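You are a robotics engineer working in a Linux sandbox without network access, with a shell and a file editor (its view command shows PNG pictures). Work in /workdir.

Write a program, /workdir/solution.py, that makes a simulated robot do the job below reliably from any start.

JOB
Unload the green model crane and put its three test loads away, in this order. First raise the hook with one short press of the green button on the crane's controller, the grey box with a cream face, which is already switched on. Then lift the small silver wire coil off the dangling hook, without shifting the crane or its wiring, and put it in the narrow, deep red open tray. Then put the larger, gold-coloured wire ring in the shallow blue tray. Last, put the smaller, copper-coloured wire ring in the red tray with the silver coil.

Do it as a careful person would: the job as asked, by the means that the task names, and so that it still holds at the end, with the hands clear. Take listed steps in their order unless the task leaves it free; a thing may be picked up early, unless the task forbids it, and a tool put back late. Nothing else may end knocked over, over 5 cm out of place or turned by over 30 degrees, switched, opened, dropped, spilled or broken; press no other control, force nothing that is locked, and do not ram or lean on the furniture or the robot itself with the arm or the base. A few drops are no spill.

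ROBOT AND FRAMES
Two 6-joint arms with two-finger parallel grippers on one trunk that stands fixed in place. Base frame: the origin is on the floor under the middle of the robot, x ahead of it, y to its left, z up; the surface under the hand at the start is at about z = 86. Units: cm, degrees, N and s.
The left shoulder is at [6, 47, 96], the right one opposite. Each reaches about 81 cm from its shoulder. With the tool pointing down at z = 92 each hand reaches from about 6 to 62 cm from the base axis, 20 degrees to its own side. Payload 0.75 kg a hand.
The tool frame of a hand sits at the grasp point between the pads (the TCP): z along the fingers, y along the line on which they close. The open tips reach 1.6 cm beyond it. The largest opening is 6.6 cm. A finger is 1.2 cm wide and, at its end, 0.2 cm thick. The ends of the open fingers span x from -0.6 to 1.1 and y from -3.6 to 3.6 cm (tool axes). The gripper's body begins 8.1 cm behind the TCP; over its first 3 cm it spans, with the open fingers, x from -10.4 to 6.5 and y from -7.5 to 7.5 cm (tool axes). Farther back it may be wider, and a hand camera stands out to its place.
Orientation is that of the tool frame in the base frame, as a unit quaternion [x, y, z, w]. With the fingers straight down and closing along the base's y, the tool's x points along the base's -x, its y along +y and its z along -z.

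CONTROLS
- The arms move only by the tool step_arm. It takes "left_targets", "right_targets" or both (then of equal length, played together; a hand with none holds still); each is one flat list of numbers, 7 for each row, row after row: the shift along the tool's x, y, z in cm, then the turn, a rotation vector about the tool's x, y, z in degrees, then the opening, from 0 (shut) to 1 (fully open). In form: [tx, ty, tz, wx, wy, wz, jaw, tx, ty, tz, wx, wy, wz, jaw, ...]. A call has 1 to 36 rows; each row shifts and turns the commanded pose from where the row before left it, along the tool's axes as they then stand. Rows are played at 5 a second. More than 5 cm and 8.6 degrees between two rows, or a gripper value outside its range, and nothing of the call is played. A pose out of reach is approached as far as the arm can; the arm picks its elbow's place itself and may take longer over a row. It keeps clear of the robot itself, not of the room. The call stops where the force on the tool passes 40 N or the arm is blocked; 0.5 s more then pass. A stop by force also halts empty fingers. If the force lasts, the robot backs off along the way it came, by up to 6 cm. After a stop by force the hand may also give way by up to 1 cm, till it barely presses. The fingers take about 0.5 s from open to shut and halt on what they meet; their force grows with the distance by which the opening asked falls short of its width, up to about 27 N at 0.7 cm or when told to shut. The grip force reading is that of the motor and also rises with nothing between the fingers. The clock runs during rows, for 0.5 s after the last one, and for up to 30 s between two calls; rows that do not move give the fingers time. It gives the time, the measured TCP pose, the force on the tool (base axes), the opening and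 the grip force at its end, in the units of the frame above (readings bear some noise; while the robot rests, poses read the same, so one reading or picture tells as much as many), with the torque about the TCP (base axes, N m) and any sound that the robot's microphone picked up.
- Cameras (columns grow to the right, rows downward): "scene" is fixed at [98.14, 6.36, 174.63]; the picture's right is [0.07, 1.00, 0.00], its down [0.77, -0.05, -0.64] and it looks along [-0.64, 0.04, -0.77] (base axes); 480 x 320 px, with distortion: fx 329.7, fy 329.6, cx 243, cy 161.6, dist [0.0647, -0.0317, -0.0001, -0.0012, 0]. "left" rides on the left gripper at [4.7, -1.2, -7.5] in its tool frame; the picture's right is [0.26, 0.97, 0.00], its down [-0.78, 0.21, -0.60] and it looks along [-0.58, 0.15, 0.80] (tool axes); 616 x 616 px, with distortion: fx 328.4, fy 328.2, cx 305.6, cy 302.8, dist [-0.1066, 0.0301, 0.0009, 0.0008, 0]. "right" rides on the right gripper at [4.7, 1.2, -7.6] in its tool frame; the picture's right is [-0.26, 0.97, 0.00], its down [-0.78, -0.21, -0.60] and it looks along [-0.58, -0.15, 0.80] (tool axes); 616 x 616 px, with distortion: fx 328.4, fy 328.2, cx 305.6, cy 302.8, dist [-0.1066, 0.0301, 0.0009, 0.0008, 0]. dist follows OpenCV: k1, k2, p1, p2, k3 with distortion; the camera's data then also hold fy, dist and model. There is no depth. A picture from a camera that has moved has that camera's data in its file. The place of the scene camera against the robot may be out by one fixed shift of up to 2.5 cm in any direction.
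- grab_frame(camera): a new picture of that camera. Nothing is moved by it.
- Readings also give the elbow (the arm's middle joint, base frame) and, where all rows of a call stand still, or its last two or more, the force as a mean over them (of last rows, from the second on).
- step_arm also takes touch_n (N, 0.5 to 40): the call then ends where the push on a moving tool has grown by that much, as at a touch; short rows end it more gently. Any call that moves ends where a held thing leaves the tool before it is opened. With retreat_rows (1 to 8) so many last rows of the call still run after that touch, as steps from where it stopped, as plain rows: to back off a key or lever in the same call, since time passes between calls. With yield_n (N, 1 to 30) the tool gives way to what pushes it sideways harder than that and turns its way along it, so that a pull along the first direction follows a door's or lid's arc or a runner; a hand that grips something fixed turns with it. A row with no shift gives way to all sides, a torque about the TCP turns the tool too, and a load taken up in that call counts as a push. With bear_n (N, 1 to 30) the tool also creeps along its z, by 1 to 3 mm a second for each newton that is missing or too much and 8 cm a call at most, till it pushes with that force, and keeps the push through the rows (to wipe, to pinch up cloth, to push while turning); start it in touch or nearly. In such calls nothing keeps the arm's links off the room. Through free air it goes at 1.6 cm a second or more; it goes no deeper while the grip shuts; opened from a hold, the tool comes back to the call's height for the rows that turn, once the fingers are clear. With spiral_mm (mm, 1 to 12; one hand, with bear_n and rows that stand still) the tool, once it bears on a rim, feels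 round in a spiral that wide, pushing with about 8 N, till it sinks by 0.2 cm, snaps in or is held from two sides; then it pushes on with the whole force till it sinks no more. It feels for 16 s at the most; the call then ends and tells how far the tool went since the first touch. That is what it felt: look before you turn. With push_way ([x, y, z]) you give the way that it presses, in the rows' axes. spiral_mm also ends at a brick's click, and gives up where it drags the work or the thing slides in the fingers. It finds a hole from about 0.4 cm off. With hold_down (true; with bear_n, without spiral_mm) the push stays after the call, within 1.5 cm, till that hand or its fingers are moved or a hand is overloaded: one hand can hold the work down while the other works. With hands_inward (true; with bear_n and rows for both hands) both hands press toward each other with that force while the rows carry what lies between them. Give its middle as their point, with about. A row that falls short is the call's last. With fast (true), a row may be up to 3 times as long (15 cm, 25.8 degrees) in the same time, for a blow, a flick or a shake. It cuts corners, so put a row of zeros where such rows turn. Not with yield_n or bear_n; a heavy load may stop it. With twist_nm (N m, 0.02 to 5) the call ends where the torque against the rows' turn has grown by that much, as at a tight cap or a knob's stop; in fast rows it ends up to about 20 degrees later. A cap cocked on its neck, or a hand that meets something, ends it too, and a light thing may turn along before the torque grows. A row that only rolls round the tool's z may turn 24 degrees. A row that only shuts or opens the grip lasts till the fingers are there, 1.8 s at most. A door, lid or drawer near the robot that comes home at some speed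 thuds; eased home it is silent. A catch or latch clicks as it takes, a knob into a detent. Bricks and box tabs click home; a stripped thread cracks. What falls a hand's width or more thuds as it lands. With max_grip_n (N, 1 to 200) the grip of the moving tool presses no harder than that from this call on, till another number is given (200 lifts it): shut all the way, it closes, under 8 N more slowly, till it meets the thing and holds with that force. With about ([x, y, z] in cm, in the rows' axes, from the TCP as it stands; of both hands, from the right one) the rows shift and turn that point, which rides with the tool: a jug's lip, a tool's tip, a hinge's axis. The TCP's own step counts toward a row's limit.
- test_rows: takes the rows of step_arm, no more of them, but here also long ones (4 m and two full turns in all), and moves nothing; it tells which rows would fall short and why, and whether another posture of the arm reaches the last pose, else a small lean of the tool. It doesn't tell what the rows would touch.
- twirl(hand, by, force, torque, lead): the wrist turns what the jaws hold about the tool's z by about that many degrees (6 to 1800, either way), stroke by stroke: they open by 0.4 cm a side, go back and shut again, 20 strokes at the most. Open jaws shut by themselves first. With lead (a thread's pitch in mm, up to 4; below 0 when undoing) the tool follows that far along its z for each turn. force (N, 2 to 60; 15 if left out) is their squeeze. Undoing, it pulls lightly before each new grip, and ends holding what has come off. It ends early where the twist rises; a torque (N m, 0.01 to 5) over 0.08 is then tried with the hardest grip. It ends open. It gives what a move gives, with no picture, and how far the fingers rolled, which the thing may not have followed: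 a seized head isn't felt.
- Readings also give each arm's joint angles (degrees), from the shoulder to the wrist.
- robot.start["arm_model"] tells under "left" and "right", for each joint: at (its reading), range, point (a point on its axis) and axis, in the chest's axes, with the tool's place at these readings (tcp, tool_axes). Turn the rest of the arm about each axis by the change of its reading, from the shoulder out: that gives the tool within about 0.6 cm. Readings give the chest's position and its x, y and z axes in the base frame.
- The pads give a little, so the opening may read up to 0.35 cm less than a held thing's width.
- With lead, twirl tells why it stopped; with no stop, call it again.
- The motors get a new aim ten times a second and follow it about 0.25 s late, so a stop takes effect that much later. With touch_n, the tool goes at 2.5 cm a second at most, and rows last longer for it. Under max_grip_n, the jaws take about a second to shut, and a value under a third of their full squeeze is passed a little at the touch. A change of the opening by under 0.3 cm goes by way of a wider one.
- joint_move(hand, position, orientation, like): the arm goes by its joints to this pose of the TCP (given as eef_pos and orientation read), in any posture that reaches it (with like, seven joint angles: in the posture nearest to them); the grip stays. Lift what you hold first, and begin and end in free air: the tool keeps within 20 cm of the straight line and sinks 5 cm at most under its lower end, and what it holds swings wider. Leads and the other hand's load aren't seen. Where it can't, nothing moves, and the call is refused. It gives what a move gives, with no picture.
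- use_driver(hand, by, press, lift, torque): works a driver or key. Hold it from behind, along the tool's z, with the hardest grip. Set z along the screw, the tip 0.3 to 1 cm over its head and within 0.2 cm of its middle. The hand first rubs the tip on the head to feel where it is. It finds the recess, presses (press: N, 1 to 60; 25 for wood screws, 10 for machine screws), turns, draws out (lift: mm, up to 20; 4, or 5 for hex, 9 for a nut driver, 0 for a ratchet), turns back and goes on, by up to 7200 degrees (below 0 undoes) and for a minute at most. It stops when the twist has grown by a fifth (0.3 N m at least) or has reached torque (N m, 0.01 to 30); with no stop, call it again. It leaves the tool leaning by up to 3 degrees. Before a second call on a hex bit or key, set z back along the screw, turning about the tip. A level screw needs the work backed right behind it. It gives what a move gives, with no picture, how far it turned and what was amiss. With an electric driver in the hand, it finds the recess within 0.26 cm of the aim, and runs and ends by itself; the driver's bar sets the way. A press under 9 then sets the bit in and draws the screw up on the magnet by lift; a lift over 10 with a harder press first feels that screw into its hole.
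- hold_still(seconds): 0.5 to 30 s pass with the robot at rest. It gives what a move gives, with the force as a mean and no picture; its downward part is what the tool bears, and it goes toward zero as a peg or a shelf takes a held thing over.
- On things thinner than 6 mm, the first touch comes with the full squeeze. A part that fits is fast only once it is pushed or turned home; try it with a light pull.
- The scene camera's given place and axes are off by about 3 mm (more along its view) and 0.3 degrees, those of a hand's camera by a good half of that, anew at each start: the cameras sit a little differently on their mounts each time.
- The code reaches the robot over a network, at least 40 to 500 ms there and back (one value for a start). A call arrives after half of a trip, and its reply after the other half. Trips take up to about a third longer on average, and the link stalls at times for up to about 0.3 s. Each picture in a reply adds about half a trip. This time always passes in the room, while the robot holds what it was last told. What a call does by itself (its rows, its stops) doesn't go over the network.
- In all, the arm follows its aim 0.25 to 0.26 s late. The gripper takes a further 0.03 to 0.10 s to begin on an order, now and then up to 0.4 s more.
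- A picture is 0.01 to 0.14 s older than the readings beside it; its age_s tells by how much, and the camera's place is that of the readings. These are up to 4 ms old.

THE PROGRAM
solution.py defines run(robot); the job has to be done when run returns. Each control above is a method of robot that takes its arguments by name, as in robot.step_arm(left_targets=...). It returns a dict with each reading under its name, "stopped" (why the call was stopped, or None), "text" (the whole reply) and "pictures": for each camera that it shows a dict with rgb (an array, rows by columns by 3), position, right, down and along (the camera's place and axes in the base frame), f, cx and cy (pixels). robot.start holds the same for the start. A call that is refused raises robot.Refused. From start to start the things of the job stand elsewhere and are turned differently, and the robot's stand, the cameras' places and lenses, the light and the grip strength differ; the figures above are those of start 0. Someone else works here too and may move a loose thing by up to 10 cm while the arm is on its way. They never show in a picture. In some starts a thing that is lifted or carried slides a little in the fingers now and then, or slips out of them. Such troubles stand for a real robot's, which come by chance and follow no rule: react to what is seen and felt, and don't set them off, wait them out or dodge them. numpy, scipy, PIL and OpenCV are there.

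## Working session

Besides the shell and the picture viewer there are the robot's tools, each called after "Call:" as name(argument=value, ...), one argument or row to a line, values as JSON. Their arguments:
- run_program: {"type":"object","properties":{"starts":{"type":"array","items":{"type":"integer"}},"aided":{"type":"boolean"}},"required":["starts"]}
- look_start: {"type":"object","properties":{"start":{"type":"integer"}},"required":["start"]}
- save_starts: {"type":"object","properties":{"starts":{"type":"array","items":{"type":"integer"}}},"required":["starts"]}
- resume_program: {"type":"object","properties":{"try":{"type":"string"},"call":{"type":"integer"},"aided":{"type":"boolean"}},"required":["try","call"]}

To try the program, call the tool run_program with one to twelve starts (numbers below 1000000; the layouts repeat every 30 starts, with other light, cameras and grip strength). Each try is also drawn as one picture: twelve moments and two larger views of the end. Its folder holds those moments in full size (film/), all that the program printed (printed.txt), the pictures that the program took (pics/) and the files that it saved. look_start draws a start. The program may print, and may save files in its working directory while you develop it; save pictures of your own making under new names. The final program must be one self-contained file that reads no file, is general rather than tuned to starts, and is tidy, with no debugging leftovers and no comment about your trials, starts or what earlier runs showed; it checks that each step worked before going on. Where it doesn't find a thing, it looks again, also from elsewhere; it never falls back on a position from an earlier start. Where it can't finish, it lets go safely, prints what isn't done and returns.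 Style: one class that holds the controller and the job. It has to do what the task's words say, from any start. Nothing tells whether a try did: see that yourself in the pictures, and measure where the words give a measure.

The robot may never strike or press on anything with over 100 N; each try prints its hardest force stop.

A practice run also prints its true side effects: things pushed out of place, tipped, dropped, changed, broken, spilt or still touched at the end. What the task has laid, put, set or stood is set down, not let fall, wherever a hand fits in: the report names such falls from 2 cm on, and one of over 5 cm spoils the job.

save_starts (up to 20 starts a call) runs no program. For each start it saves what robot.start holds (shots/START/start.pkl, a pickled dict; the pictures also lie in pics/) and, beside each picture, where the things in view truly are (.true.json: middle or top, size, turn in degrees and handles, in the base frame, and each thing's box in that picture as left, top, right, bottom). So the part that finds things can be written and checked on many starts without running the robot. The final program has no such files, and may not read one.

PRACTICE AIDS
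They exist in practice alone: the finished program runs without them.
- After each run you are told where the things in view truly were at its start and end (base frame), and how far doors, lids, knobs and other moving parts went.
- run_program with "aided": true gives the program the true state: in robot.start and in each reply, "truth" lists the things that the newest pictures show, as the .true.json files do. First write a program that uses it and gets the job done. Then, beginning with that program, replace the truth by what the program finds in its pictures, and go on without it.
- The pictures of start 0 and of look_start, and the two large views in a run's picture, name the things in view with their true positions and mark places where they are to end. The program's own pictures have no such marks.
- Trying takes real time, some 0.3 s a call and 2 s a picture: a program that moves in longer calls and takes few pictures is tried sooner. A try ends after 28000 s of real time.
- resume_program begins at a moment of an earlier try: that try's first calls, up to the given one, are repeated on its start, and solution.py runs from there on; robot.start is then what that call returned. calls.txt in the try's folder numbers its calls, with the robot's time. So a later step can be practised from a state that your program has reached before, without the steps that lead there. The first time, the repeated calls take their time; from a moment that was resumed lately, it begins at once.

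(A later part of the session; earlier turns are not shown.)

```bash
cd /workdir; cat src/p4_plan.py
```

```text
    # ---------------------------------------------------------------- planning

    def obstacles(self, but=None):
        """Points on all that stands on the bench: the map's cloud, the trays and the hoist line."""
        points = self.cloud
        if len(points):
            points = points[cKDTree(points).query_ball_point(points, 2.0, return_length=True) > 2]
        parts = []
        for name in set(TRAYS) & set(self.things):
            place, (length, width, height) = self.things[name], TRAYS[name]
            points = points[(self.tray_gap(name, place, points) > 1) | (points[:, 2] > BENCH + 3)]
            axes = level(np.array([place[2], place[2] + 90]))
            corners = np.r_[place[:2], BENCH] + np.array(
                [(1, 1), (1, -1), (-1, -1), (-1, 1)]) * [length / 2, width / 2] @ axes
            rim = np.linspace(corners, np.roll(corners, 1, 0), 16).reshape(-1, 3)
            parts += [rim + share * height * UP for share in (0.1, 0.55, 1) if name != but]
        if "block" in self.things:
            block = self.things["block"]
            points = points[(np.linalg.norm((points - block)[:, :2], axis=1) > 1.4)
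                            | (points[:, 2] > block[2] + 2) | (points[:, 2] < block[2] - 6)]
            parts += [block + np.arange(-1, 6, 0.5)[:, None] * UP] * (but != "block")
        return np.vstack([points] + parts)

    def clearance(self, pose, opening, points):
        """The least distance of the hand and its load from the points."""
        local = (points - pose[0]) @ pose[1]
        local = local[np.linalg.norm(local + [0, 0, 9], axis=1) < 20]
        x, y, z = local.T
        y, rise = np.abs(y), np.clip(TIP_Z - z, 0, 9)
        bulge = np.where(rise > 4.2, 0.9, 0)
        beyond = [(np.maximum(TIP_FAR - 0.33 * rise - x, x - TIP_NEAR - 0.23 * rise - bulge),
                   np.maximum(opening / 2 - y, y - opening / 2 - 0.21 - 0.41 * np.minimum(rise, 6.5)),
                   np.maximum(z - TIP_Z, -8.1 - z))]
        beyond += [(np.maximum(x0 - x, x - x1), y - half, np.maximum(z0 - z, z - z1))
                   for x0, x1, half, z0, z1 in HAND]
        gaps = box_distance(np.moveaxis(beyond, 1, 2)).ravel()
        if self.held:
            gaps = np.r_[gaps, cKDTree(self.load_points()).query(local)[0]]
        return gaps.min(initial=9.0)

    @staticmethod
    def hover(place, turn, distance, under=0.0):
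        """The pose from which a place lies a distance ahead, and under the fingers in the picture."""
        return place - turn @ [under, 0, distance], turn

    def route_clearance(self, arm, goals):
        """The least clearance along a route away from its ends, or None if it can't be followed."""
        points, start, q = self.obstacles(), self.pose(arm), self.joints(arm)
        ends = [(pose[0], self.clearance(pose, arm.opening, points)) for pose in (start, goals[-1])]
        least = 9.0
        for goal in goals:
            length, angle = apart(start, goal)
            for share in np.linspace(0, 1, int(max(length / 1.5, angle / 8)) + 2)[1:]:
                pose = blend(start, goal, share)
                q = self.inverse(arm, pose, q)
                if q is None or q[4] < 6:
                    return None
                gap = self.clearance(pose, arm.opening, points)
                excused = min(end_gap + 0.3 * np.linalg.norm(pose[0] - end) for end, end_gap in ends)
                least = min(least, gap if gap < excused - 0.2 else 9.0)
            start = goal
        return least

    def travel(self, arm, goal, speed=3.0):
        """Move to a pose, over or round what is in the way; a load is kept low."""
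        start, routes = self.pose(arm), []
        middle = (start[0] + goal[0]) / 2
        bearing = self.bearing(arm, middle)
        detours = sorted(product((0, 2, 4, 8), (0, 5, 10, 16), (False, True)),
                         key=lambda d: d[0] * (4 if self.held else 1) + d[1] + 3 * d[2])
        for lift, back, square in detours:
            turn = aim(bearing, 75) if square else blend(start, goal, 0.5)[1]
            floor = min(start[0][2], goal[0][2]) + lift
            route = [(start[0], start[1]), (middle - back * level(bearing), turn), goal]
            route = [(np.r_[p[:2], max(p[2], floor)], r) for p, r in route]
            route = [pose for pose, needed in zip(
                route, (start[0][2] < floor, back or square, goal[0][2] < floor)) if needed] + [goal]
            gap = self.route_clearance(arm, route)
            if gap is not None:
                routes.append((gap, route))
                if gap > 2:
                    break
        gap, route = max(routes, key=lambda item: item[0], default=(-1, None))
        if gap < 0.3:
            raise RuntimeError(f"the {arm.name} hand finds no free way")
        self.glide(arm, *route, speed=speed)

    def visit(self, arm, poses, margin=2.0):
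        """Look from the first of the poses that is within reach and clear; None if there is none."""
        points = self.obstacles()
        for pose in poses:
            if self.clearance(pose, arm.opening, points) > margin and self.reaches(arm, pose):
                self.travel(arm, pose)
                return self.look(arm)
        return None

    def plan_grasp(self, name, place):
        """The pose and the opening with which the fingers straddle a load that lies flat."""
        arm, points, options = self.right, self.obstacles(), []
        middle = np.r_[place[:2], BENCH]
        bearing = self.bearing(arm, middle)
        for heading, pitch, play in product(range(-120, 121, 8), (90, 78, 66, 54), (1.4, 0.7)):
            turn, opening = aim(bearing + heading, pitch), 2 * LOADS[name] + play
            tip = np.array([0.33 if pitch == 90 else TIP_NEAR - 0.2, 0, TIP_Z])
            position = middle - turn @ tip
            position[2] = BENCH - (turn @ [TIP_NEAR, 0, TIP_Z])[2]
            eye = abs(wrap(2 * (bearing + heading + 90 - place[2]))) / 2
            if eye < 44:
                continue
            gap = min(self.clearance((position + lift * UP, turn), opening, points) for lift in (0, 2))
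            merit = (3 * min(gap, 0.6) + 0.4 * min(gap, 2) + 0.4 * play - abs(eye - 54) / 50
                     - (90 - pitch) / 25 - abs(heading) / 300)
            if gap > 0.08:
                options.append((merit, (position, turn), opening))
        for _, pose, opening in sorted(options, key=lambda option: -option[0]):
            if self.reaches(arm, pose) and self.reaches(arm, (pose[0] + 3.5 * UP, pose[1])):
                return pose, opening
        raise RuntimeError(f"the fingers cannot get at the {name} load")

    def load_points(self):
        """Points on the outline of the held load, in the tool frame."""
        held, circle = self.held, level(np.arange(0, 360, 15))
        axes = np.array([held.eye, np.cross(held.normal, held.eye), held.normal])
        radius = LOADS[held.name]
        faces = [radius * circle + side * LOAD_THICKNESS / 2 * UP for side in (1, -1)]
        eye = [radius + EYE_RADIUS, 0, 0] + EYE_RADIUS * circle[::2]
        return held.middle + np.vstack(faces + [eye]) @ axes

    def plan_release(self, tray, drop):
        """The pose that holds the load a drop over the tray's floor with most room to the walls.

        A load that is held on edge is tipped, with room left for it to come down flat.
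        """
        arm, held, place = self.right, self.held, self.things[tray]
        length, width, height = TRAYS[tray]
        axes, floor = level(np.array([place[2], place[2] + 90])), BENCH + TRAY_FLOOR
        room = np.array([length, width]) / 2 - TRAY_WALL
        bearing, load = self.bearing(arm, np.r_[place[:2], BENCH]), self.load_points()
        fingers = self.finger_corners(np.arange(0, 3.1, 0.25), held.release).reshape(-1, 3)
        on_edge, options = abs(held.normal[1]) > 0.5, []
        for heading, lean, roll in product(range(-120, 121, 6), range(0, 57, 7),
                                           (-20, 0, 20) if on_edge else (0,)):
            turn = rot(-lean * level(bearing + 90)) @ aim(bearing + heading, 90) @ rot([roll, 0, 0])
            parts, tips, normal = load @ turn.T, fingers @ turn.T, turn @ held.normal
            lift = max(floor + drop - parts[:, 2].min(), floor + 0.15 - tips[:, 2].min())
            slope = np.degrees(np.arccos(abs(normal[2])))
            footprint = [parts, tips[tips[:, 2] + lift < BENCH + height + 0.2]]
            if on_edge:
                foot = parts[parts[:, 2].argmin()]
                footprint.append((parts - foot) @ rot(
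                    slope * np.sign(normal[2]) * level(heading_of(normal) - 90)).T + foot)
            span = np.vstack(footprint) @ axes.T
            margin = (room - np.ptp(span, axis=0) / 2).min()
            position = np.r_[place[:2], lift] - (span.min(0) + span.max(0)) / 2 @ axes
            merit = (min(margin, 0.8) - lean / 150 - abs(heading) / 1500
                     - (max(slope - 72, 0) / 30 if on_edge else slope / 250))
            if margin > -0.3:
                options.append((merit, margin, (position, turn)))
        points = self.obstacles(but=tray)
        for wanted in (1.8, 0.5):
            for _, margin, pose in sorted(options, key=lambda option: -option[0]):
                above = (pose[0] + 3 * UP, pose[1])
                if (self.reaches(arm, above) and self.reaches(arm, pose) and min(
                        self.clearance((pose[0] + lift * UP, pose[1]), held.release, points) + extra
                        for lift, extra in ((0, 1.3), (1.5, 0.3), (3, 0))) > wanted):
                    self.note("release", margin, pose[0], rotvec(pose[1] @ aim(bearing, 90).T))
                    return pose
        raise RuntimeError(f"the hand cannot bring the load into the {tray} tray")
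```

```bash
cd /workdir; cat src/p5_job.py
```

```text
    # ---------------------------------------------------------------- searching

    def note(self, *words):
        pass

    @staticmethod
    def station(x, y, z, heading, pitch):
        return np.array([x, y, z], float), aim(heading, pitch)

    def park(self, arm):
        self.travel(arm, self.station(*STATIONS[arm.name][0]))

    def survey(self):
        """Look over the bench with both hands, which also calibrates the arms and cameras."""
        self.park(self.left)
        for arm in (self.right, self.left):
            self.set_opening(arm, FULL_OPENING)
            for station in STATIONS[arm.name]:
                self.glide(arm, self.station(*station), speed=3.5)
                self.look(arm)
            self.calibrate_mount(arm)
        for name in (*TRAYS, "gold", "copper"):
            places = (self.spot(name, view) for view in self.views[::-1])
            place = next((place for place in places if place is not None), None)
            if place is not None:
                self.things[name] = place

    def sweep(self, arm):
        """Yield views of the whole bench within an arm's reach."""
        side = np.sign(arm.points[1][1])
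        for (x, y), heading in product(((34, 14), (30, 0), (24, -10), (42, 6), (42, 26), (26, 34), (20, 12)),
                                       (20, -25)):
            position = np.array([x, side * y, BENCH + 18])
            view = self.visit(arm, [(position, aim(self.bearing(arm, position) + heading, pitch))
                                    for pitch in (88, 75, 62)])
            if view:
                yield view

    def spot(self, name, view):
        return self.spot_tray(name, view) if name in TRAYS else self.spot_ring(name, view)

    def look_down(self, place, distance, heading=0):
        """Look at a place on the bench with the right hand, from about straight above it."""
        target = np.r_[place[:2], BENCH]
        bearing = self.bearing(self.right, target) + heading
        return self.visit(self.right, [self.hover(target, aim(bearing + turn, pitch), far, 0.25 * far + 1.5)
                                       for pitch in (88, 76, 64, 52) for far in (distance, distance + 4)
                                       for turn in (0, 35, -35)])

    def views_of(self, name):
        """Yield views of where a thing was last, then of its surroundings, then of the bench."""
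        last = self.things.get(name)
        if last is not None:
            looks = [((0, 0), 7, 0), ((0, 0), 14, 60), ((0, 0), 14, -60)]
            looks += [(7 * level(heading)[:2], 12, heading / 4) for heading in (0, 90, 180, -90)]
            for shift, distance, heading in looks:
                view = self.look_down(last[:2] + shift, distance, heading)
                if view:
                    yield view
        yield from self.sweep(self.right)

    def locate(self, name):
        """Find a tray or a load that lies on the bench, and measure its place from close by."""
        for view in self.views_of(name):
            place = self.spot(name, view)
            if place is not None:
                self.things[name] = place
                if np.linalg.norm(np.r_[place[:2], BENCH] - view.camera[0]) > 19:
                    view = self.look_down(place, 7)
                    closer = self.spot(name, view) if view else None
                    self.things[name] = place if closer is None else closer
                self.note("located", name, self.things[name])
                return self.things[name]
        raise RuntimeError(f"the {name} {'tray' if name in TRAYS else 'load'} is nowhere to be seen")

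    def first_sight(self, arm, spot, name):
        """A rough place of the button or the hook block, from more views if need be."""
        place, more = spot(self.views), self.sweep(arm)
        while place is None:
            if next(more, None) is None:
                raise RuntimeError(f"the {name} is nowhere to be seen")
            place = spot(self.views[-6:])
        return place

    # ---------------------------------------------------------------- the crane

    def study_hook(self):
        """Measure the hook's place and the way it opens, from several sides and close by."""
        arm, views = self.right, []
        if "block" not in self.things:
            self.things["block"] = self.first_sight(arm, self.spot_block, "crane's hook")
        self.set_opening(arm, 3.5)
        bearing = self.bearing(arm, self.things["block"])
        for turns in ((-32, -12, 24, 6), (-24, 32, 14, -4)):
            for turn in turns:
                view = self.visit(arm, [self.hover(self.things["block"] - UP, aim(bearing + turn, 40), far)
                                        for far in (9, 11, 13, 16)])
                views += [view] if view else []
            block = self.spot_block(views) if len(views) >= 3 else None
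            if block is not None:
                self.things["block"], self.hook_heading = block, self.coil_heading(views, block)
                self.note("hook", block, self.hook_heading, self.debug[1])
                return
        raise RuntimeError("the crane's hook cannot be made out")

    def aim_at_button(self):
        """Measure the green button from close by; return the pose that just touches it."""
        arm = self.left
        button = self.first_sight(arm, self.spot_button, "green button")
        for _ in range(3):
            self.set_opening(arm, FULL_OPENING)
            bearing = self.bearing(arm, button)
            pitch = next((pitch for pitch in (75, 68, 60, 52, 45) if all(
                self.reaches(arm, (button + lift * UP, aim(bearing, pitch))) for lift in (0, 5))), None)
            if pitch is None:
                raise RuntimeError("the green button is out of reach")
            views = [self.visit(arm, [self.hover(button, aim(bearing + turn, pitch - 5), far)
                                      for far in (7, 10)]) for turn in (25, -25)]
            self.set_opening(arm, 0, rows=3)
            views.append(self.visit(arm, [self.hover(button, aim(bearing, pitch), 5.5, 1.5)]))
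            found = self.spot_button([view for view in views if view])
            if found is not None and np.linalg.norm(found - button) < 1.5:
                turn = aim(bearing, pitch)
                return found - turn @ [TIP_NEAR, 0, TIP_Z] - 0.15 * level(bearing), turn
            if found is None:
                self.set_opening(arm, FULL_OPENING)
                found = self.first_sight(arm, lambda views: self.spot_button(views[-3:]), "green button")
            button = found
        raise RuntimeError("the green button cannot be made out")

    def block_height(self):
        """The height of the hook block, as the resting right camera sees it."""
        for _ in range(3):
            block = self.track_block(self.look(self.right), self.things["block"])
            if block is not None:
                return block[2]
        raise RuntimeError("the hook block is hidden")

    def raise_hook(self):
        """Press the green button once; only a press that moved nothing is repeated, deeper."""
        arm = self.left
        self.study_hook()
        before = self.block_height()
        for overshoot in (1.2, 1.7, 2.2):
            position, turn = self.aim_at_button()
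            self.settle(arm, (position + 1.6 * UP, turn), 0.2)
            self.glide(arm, (position + 0.7 * UP, turn), speed=0.4, free=False)
            start, lean = arm.command
            pressed = (start + position - self.pose(arm)[0] - overshoot * UP, lean)
            try:
                self.play(arm, [blend(arm.command, pressed, 0.5)] + [pressed] * 4 + [(pressed[0] + 4.5 * UP, lean)] * 4)
            except InterruptedError as trouble:
                print(f"The press was cut short: {trouble}")
            self.glide(arm, (position + 5 * UP, turn))
            rise = self.block_height() - before
            self.note("rise", rise)
            if rise > 0.15:
                self.things["block"][2] += rise
                return
        raise RuntimeError("the hook does not rise")

    def watch_hook(self):
        """Park the left camera where it sees the hook; return where it sees the block rest."""
        arm, block = self.left, self.things["block"]
        self.set_opening(arm, 5)
        for turn, pitch in ((10, 40), (0, 50), (22, 45), (-12, 40)):
            view = self.visit(arm, [self.hover(block - UP, aim(self.bearing(arm, block) + turn, pitch), far)
                                    for far in (12, 15, 18)])
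            rest = self.track_block(view, block) if view else None
            if rest is not None:
                return rest
        raise RuntimeError("the left camera cannot see the hook")

    def pinch_coil(self):
        """Close the right fingers on the flat faces of the hanging coil."""
        arm, points = self.right, self.obstacles(but="block")
        coil = self.things["block"] - COIL_BELOW_BLOCK * UP
        middle = np.array([0.03, 0, TIP_Z - 0.1])
        bearing = self.bearing(arm, coil)
        along = bearing + wrap(2 * (self.hook_heading + 90 - bearing)) / 2
        self.set_opening(arm, 2.0)
        for twist, pitch in product(range(0, 49, 6), (38, 44)):
            turn = aim(along + twist * np.sign(bearing - along), pitch)
            pose = (coil - turn @ middle, turn)
            if self.reaches(arm, (pose[0] + UP, turn)) and self.clearance(pose, 2.0, points) > 0.5:
                break
        else:
            raise RuntimeError("the coil is out of reach")
        self.travel(arm, self.hover(*pose, 4.5))
        block = self.track_block(self.look(arm), self.things["block"])
        if block is None or np.linalg.norm(block - self.things["block"]) > 0.7:
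            raise InterruptedError("the hook is not where it was")
        pose = (block - COIL_BELOW_BLOCK * UP - turn @ middle, turn)
        self.settle(arm, self.hover(*pose, 1.9), 0.2)
        self.settle(arm, pose, 0.15, speed=0.5)
        self.set_opening(arm, 0, rows=6, max_grip_n=GRIP_FORCE)
        position, turn = self.pose(arm)
        middle = (block - COIL_BELOW_BLOCK * UP - position) @ turn * [1, 0, 1]
        eye = UP @ turn * [1, 0, 1]
        self.held = SimpleNamespace(name="silver", middle=middle, eye=eye / np.linalg.norm(eye),
                                    normal=np.array([0.0, 1, 0]), width=LOAD_THICKNESS, release=1.3)
        self.note("pinch", middle)
        self.check_grip()

    def unhook(self):
        """Lift the coil's eye sideways over the hook's tip, and see that the hook stays behind."""
        arm = self.right
        rest = self.watch_hook()
        self.pinch_coil()
        position, turn = self.pose(arm)
        side = turn[:, 1] * np.sign(turn[:, 1] @ level(self.hook_heading))
        back = -level(heading_of(turn[:, 2]))
        for shift, lift in ((1.5, 0.9), (1.5, 1.3), (-1.5, 0.9)):
            off = position + shift * side + lift * UP
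            self.glide(arm, (off, turn), speed=0.15, free=False)
            self.glide(arm, (off + 1.2 * back, turn), speed=0.3)
            block = self.track_block(self.look(self.left), self.things["block"])
            self.note("unhook", None if block is None else block - rest)
            if block is not None and np.linalg.norm((block - rest)[:2]) < 0.5:
                self.coil_hangs = False
                self.check_grip()
                self.glide(arm, (off + 4 * back, turn), speed=1.0)
                return
            self.glide(arm, (off, turn), (position, turn), speed=0.3)
        raise RuntimeError("the coil does not come off the hook")

    # ---------------------------------------------------------------- the loads

    def gripping(self):
        """Whether the fingers stand as wide as the held load is."""
        return max(0.12, self.held.width - 0.55) < self.width(self.right) < self.held.width + 0.5

    def check_grip(self):
        self.note("grip", self.held.name, self.width(self.right))
        if not self.gripping():
            raise InterruptedError(f"the {self.held.name} load is not in the fingers")

    def pick(self, name):
        """Grip a load that lies flat across its diameter, with the fingertips on the bench."""
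        arm = self.right
        self.set_opening(arm, 5)
        place = self.locate(name)
        for _ in range(4):
            (position, turn), opening = self.plan_grasp(name, place)
            self.set_opening(arm, opening)
            self.travel(arm, (position + 3 * UP, turn))
            seen = self.spot_ring(name, self.look(arm), place, 4.0)
            self.note("pick", name, place, seen, opening)
            if seen is not None and np.linalg.norm(seen[:2] - place[:2]) < 0.6:
                break
            place = self.things[name] = self.locate(name) if seen is None else seen
        else:
            raise InterruptedError(f"the {name} load does not keep still")
        position = position + np.r_[seen[:2] - place[:2], 0]
        self.settle(arm, (position + 0.8 * UP, turn))
        self.glide(arm, (position - 0.35 * UP, turn), speed=0.3, free=False)
        self.note("touch", self.pose(arm)[0] - position)
        self.set_opening(arm, 0, rows=6, max_grip_n=GRIP_FORCE)
        at, turn = self.pose(arm)
        middle = np.r_[seen[:2] - at[:2], BENCH + LOAD_THICKNESS / 2 - position[2]] @ turn * [1, 0, 1]
        self.held = SimpleNamespace(name=name, middle=middle, eye=level(place[2]) @ turn, normal=UP @ turn,
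                                    width=2 * LOADS[name], release=2 * LOADS[name] + 0.4)
        self.check_grip()
        self.glide(arm, (at + 3.3 * UP, turn), speed=0.8)
        self.check_grip()

    def put(self, tray):
        """Carry the held load over a tray, lower it as far as the fingers fit in and let go."""
        arm = self.right
        drop = 0.9 if tray == "red" and self.held.width > 1 else 0.15
        for _ in range(5):
            if tray not in self.things:
                self.locate(tray)
            position, turn = self.plan_release(tray, drop)
            self.travel(arm, (position + (3.0 - drop) * UP, turn), speed=2.2)
            self.check_grip()
            place, seen = self.things[tray], self.spot_tray(tray, self.look(arm), self.things[tray])
            self.note("tray", place, seen)
            if seen is None:
                self.locate(tray)
                continue
            self.things[tray] = seen
            if np.linalg.norm(seen[:2] - place[:2]) < 0.6 and abs(seen[2] - place[2]) < 4:
                break
        else:
            raise InterruptedError(f"the {tray} tray does not keep still")
        position = position + np.r_[seen[:2] - place[:2], 0]
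        self.settle(arm, (position + (TRAYS[tray][2] + 0.1 - drop) * UP, turn))
        self.settle(arm, (position, turn), 0.16, speed=0.4)
        self.check_grip()
        self.note("release at", self.pose(arm)[0] - position)
        self.look(arm)
        self.set_opening(arm, self.held.release, rows=4)
        self.things[self.held.name], self.held = self.things[tray].copy(), None
        self.glide(arm, (position + 3.5 * UP, turn), speed=0.5)

    def lies_in(self, name, tray):
        """Whether the load shows inside the tray, clear of its rim."""
        self.set_opening(self.right, 5)
        place = self.locate(tray)
        area, middle = self.wire_in_tray(name, tray, self.views[-1])
        self.note("in tray", name, area, None if middle is None else self.tray_gap(tray, place, middle))
        return area > 0.4 and self.tray_gap(tray, place, middle) < -0.7

    def recover(self):
        """After a stop or a slip: remember where a lost load fell, and back the right hand off."""
        arm = self.right
        self.set_opening(arm, arm.opening, rows=4)
        position, turn = self.pose(arm)
        if self.held and (self.coil_hangs or not self.gripping()):
            self.things[self.held.name] = np.r_[(position + turn @ self.held.middle)[:2], 0]
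            self.note("lost", position + turn @ self.held.middle, self.width(arm))
            self.set_opening(arm, self.held.release)
            self.held = None
        if self.coil_hangs:
            self.glide(arm, self.hover(position, turn, 4), speed=0.8)
        elif position[2] < BENCH + 5:
            self.glide(arm, (np.r_[position[:2], BENCH + 5], turn), speed=0.8)

    def stow(self, name, tray):
        """Bring a load into its tray; after a slip or a stop, find it again and go on."""
        for attempt in range(6):
            try:
                if attempt and self.coil_hangs:
                    self.study_hook()
                if self.coil_hangs:
                    self.unhook()
                    self.park(self.left)
                elif not self.held:
                    self.pick(name)
                self.put(tray)
            except InterruptedError as trouble:
                print(f"Looking again: {trouble}")
                self.recover()
            if not self.coil_hangs and not self.held and self.lies_in(name, tray):
                return
        raise RuntimeError("too many attempts failed")

    def let_go(self):
        """Lay a load that is still in the fingers on a free spot of the bench."""
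        arm = self.right
        self.recover()
        if not self.held:
            return
        position, points = self.pose(arm)[0], self.obstacles()
        turn = aim(self.bearing(arm, position), 90 if self.held.width > 1 else 70)
        lowest = (np.vstack([self.load_points(), [TIP_NEAR, 0, TIP_Z]]) @ turn.T)[:, 2].min()
        for distance, heading in product((0, 4, 8), (0, 60, -60, 110, -110)):
            spot = np.r_[position[:2], BENCH + 0.2 - lowest] + distance * level(heading)
            if self.clearance((spot, turn), self.held.release, points) > 1 and self.reaches(arm, (spot, turn)):
                self.travel(arm, (spot + 3 * UP, turn))
                self.glide(arm, (spot, turn), speed=0.5)
                break
        self.set_opening(arm, self.held.release, rows=4)
        self.held = None
        self.recover()

    def run(self):
        """Do the steps in their order, then withdraw both hands."""
        steps = [("raise the hook", self.raise_hook)]
        steps += [(f"put the {name} load in the {tray} tray", partial(self.stow, name, tray))
                  for name, tray in (("silver", "red"), ("gold", "blue"), ("copper", "red"))]
        endings = [partial(self.park, self.right), partial(self.park, self.left)]
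        try:
            self.survey()
            while steps:
                steps[0][1]()
                print("Done:", steps.pop(0)[0])
        except Exception as trouble:
            self.note("fail", traceback.format_exc())
            print(f"Stopping: {trouble}. Not done:", "; ".join(words for words, _ in steps))
            endings.insert(0, self.let_go)
        for ending in endings:
            try:
                ending()
            except (RuntimeError, InterruptedError, self.robot.Refused) as trouble:
                print(f"Could not withdraw: {trouble}")


def run(robot):
    CraneJob(robot).run()
```

```bash
cd /workdir; cat dev/build.py dev/rec.py dev/ex8.py dev/ed.py dev/off.py; cat tmp/sum.py; cat tmp/mv.py; cat tmp/hk.py; ls; ls runs 2>/dev/null | tail -15
```

```text
"""python dev/build.py [tail] -> solution.py (parts + optional dev tail)"""
import sys,glob
parts=sorted(glob.glob('src/p*.py'))
s=''.join(open(p).read() for p in parts)
for t in sys.argv[1:]: s+='\n\n'+open(f'dev/{t}.py').read()
open('solution.py','w').write(s)
print(len(s.splitlines()),'lines')
import copy, pickle, time, traceback
np.set_printoptions(suppress=True, linewidth=170, precision=2)
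class Rec:
    """robot wrapper that logs"""
    def __init__(s, robot):
        s.r = robot; s.start = robot.start; s.log = []; s.last = robot.start; s.tag = ''; s.moves = []
    def step_arm(s, **kw):
        s.last = s.r.step_arm(**kw); s.moves.append((s.tag, kw, s.last)); return s.last
    def hold_still(s, **kw):
        s.last = s.r.hold_still(**kw); return s.last
    def grab_frame(s, camera):
        r = s.r.grab_frame(camera=camera)
        s.log.append(dict(held=copy.deepcopy(s.job.held), things=copy.deepcopy(s.job.things), hangs=s.job.coil_hangs, tag=s.tag, cam=camera, reply=r, last={k: v for k, v in s.last.items() if k != 'pictures'}))
        return r
    def __getattr__(s, n): return getattr(s.r, n)
    def save(s):
        pickle.dump(s.log, open('log.pkl', 'wb')); pickle.dump(s.start, open('start.pkl', 'wb')); pickle.dump(s.moves, open('moves.pkl', 'wb'))
def run(robot):
    r = Rec(robot); J = r.job = CraneJob(r)
    f = open('notes.txt', 'w')
    def note(*w):
        r.tag = str(w[0]); print('%.0f' % r.last['time_s'], len(r.log), *[round(float(x), 2) if isinstance(x, float) else x for x in w], file=f, flush=True)
    J.note = note
    import builtins
    def quiet(*w):
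        note('PRINT', *w)
        if w[0] != 'Done:': builtins.print(*w)
    globals()['print'] = lambda *w, **k: builtins.print(*w, **k) if k else quiet(*w)
    J.run()
    f.close(); r.save()
def sub(path, old, new, n=1):
    s=open(path).read(); assert s.count(old)>=1,(path,old); s=s.replace(old,new) if n==0 else s.replace(old,new,n); open(path,'w').write(s)
def between(path, a, b, new):
    s=open(path).read(); i=s.index(a); j=len(s) if b is None else s.index(b,i+1); open(path,'w').write(s[:i]+new+s[j:])
P0,P1,P2,P3,P4,P5=['src/'+n for n in ('p0_head.py','p1_arm.py','p2_map.py','p3_find.py','p4_plan.py','p5_job.py')]
import sys,pickle,time,glob,json
exec(''.join(open(p).read() for p in sorted(glob.glob('src/p*.py'))))
np.set_printoptions(suppress=True,linewidth=170,precision=2)
def truth(st):
    T={}
    for f in glob.glob(f'shots/{st%30}/pics/*.true.json'):
        for t in json.load(open(f))['things']: T[t['name']]=t
    return T
class Fake:
    def grab_frame(s,camera): return s.cur['reply']
def replay(run,upto=None,cal=(5,10),cb=None):
    L=pickle.load(open(f'runs/{run}/log.pkl','rb'));f=Fake();f.start=pickle.load(open(f'runs/{run}/start.pkl','rb'))
    J=CraneJob(f);J.all=[]
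    for i,l in enumerate(L[:upto]):
        if l['cam']=='scene': continue
        f.cur=l;J.now=l['last'];arm=getattr(J,l['cam'])
        for a in (J.left,J.right): a.opening=J.width(a)
        J.held=l.get('held');J.things=l.get('things',J.things)
        v=J.look(arm);v.held=J.held;v.things=J.things;v.truth={t['name']:t for t in l['reply'].get('truth',[])};v.tag=l['tag'];J.all.append(v)
        if i in cal: J.calibrate_mount(arm)
        if cb: cb(J,i,v)
    return J
def crop(J,v,P,half,size=300,marks=None):
    d=P-v.camera[0];dist=np.linalg.norm(d);d/=dist
    r=np.cross(d,UP);r/=np.linalg.norm(r);u=np.cross(r,d)
    g=np.linspace(-half,half,size)
    pts=P+g[None,:,None]*r-g[:,None,None]*u
    px=J.pixels(v,pts).astype(np.float32)
    im=cv2.remap(v.colour,px[...,0],px[...,1],cv2.INTER_CUBIC)
    im=np.clip(im*220,0,255).astype(np.uint8)[:,:,::-1].copy()
    cv2.putText(im,f'{v.number} {getattr(v,"tag","")} d{dist:.0f} h{heading_of(d):.0f} p{np.degrees(np.arcsin(-d[2])):.0f}',(3,14),0,0.45,(0,0,255),1)
    for m in ([] if marks is None else marks):
        e=m-v.camera[0];e=e/(e@d)*dist
        cv2.circle(im,(int(size/2+e@r/half*size/2),int(size/2-e@u/half*size/2)),1,(0,255,255),-1)
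    return im
def sheet(ims,cols=4,name='tmp/v.png'):
    ims=list(ims)
    while len(ims)%cols: ims.append(ims[0]*0)
    cv2.imwrite(name,np.vstack([np.hstack(ims[r:r+cols]) for r in range(0,len(ims),cols)]))
import sys,glob,re
for d in sorted(glob.glob(f'runs/{sys.argv[1]}_start*'),key=lambda s:int(s.split('start')[1])):
    L=open(d+'/notes.txt').read().splitlines();o=[]
    for l in L:
        w=l.split(' ',2)[-1]
        if w.startswith(('rise','pinch','unhook','lost','slide','hang')): o.append(re.sub(r'\s+',' ',w))
        elif w.startswith('release at') or w.startswith('touch'):
            v=[float(x) for x in re.findall(r'-?\d+\.\d*',w)]
            if max(map(abs,v))>0.2: o.append(w)
        elif w.startswith('release'): o.append('m'+w.split()[1])
        elif w.startswith('in tray'): o.append('in'+' '.join(w.split()[3:]))
        elif 'None' in w or ('PRINT' in w and 'Done' not in w): o.append(l[:110])
    print(d[5:],' | '.join(o))
import sys,pickle,numpy as np
np.set_printoptions(suppress=True,linewidth=170,precision=2)
run=sys.argv[1];t0,t1=float(sys.argv[2]),float(sys.argv[3])
for tag,kw,r in pickle.load(open(f'runs/{run}/moves.pkl','rb')):
    if t0<=r['time_s']<=t1:
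        a='left' if 'left_targets' in kw else 'right';rows=np.reshape(kw[a+'_targets'],(-1,7))
        print('%.1f'%r['time_s'],tag[:8],a[0],len(rows),rows[:,:3].sum(0),np.array(r[a+'_eef_pos']),np.array(r[a+'_force']).round(0),r[a+'_gripper_width'],(r['stopped'] or '')[:40])
import pickle,glob,sys,numpy as np
np.set_printoptions(suppress=True,linewidth=170,precision=1)
side=np.array([np.cos(np.radians(152)),np.sin(np.radians(152)),0]);back=np.array([-side[1],side[0],0]);A=np.array([side,back,[0,0,1]])
for d in sorted(sum([glob.glob(f'runs/{a}_start*') for a in sys.argv[1:]],[])):
    M=pickle.load(open(d+'/moves.pkl','rb'))
    ks=[i for i,(t,kw,r) in enumerate(M) if 'max_grip_n' in kw]
    if not ks: continue
    k=ks[0];s=d[5:]
    def tr(r): return {t['name']:t for t in r.get('truth',[])}
    T0=tr(M[k-1][2])
    if 'crane hook' not in T0 or 'solder coil' not in T0: print(s,'no truth');continue
    n=0
    while 'right_targets' in M[k-1-n][1] and M[k-1-n][2]['right_gripper_width']<2.1: n+=1
    s+=f' n{n}'
    for t,kw,r in M[k:k+3]:
        T=tr(r)
        try: s+=f" | c{A@(np.array(T['solder coil']['centre'])-T0['solder coil']['centre'])} h{A@(np.array(T['crane hook']['centre'])-T0['crane hook']['centre'])} {T['crane hook']['now']:.0f}"
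        except KeyError: s+=' | ?'
    print(s)
dev
pics
runs
shots
solution.py
src
start0
tmp
013_start43
013_start46
013_start47
013_start54
013_start59
014_start46
014_start60
014_start62
014_start65
014_start66
014_start67
014_start69
014_start74
014_start75
014_start78
```

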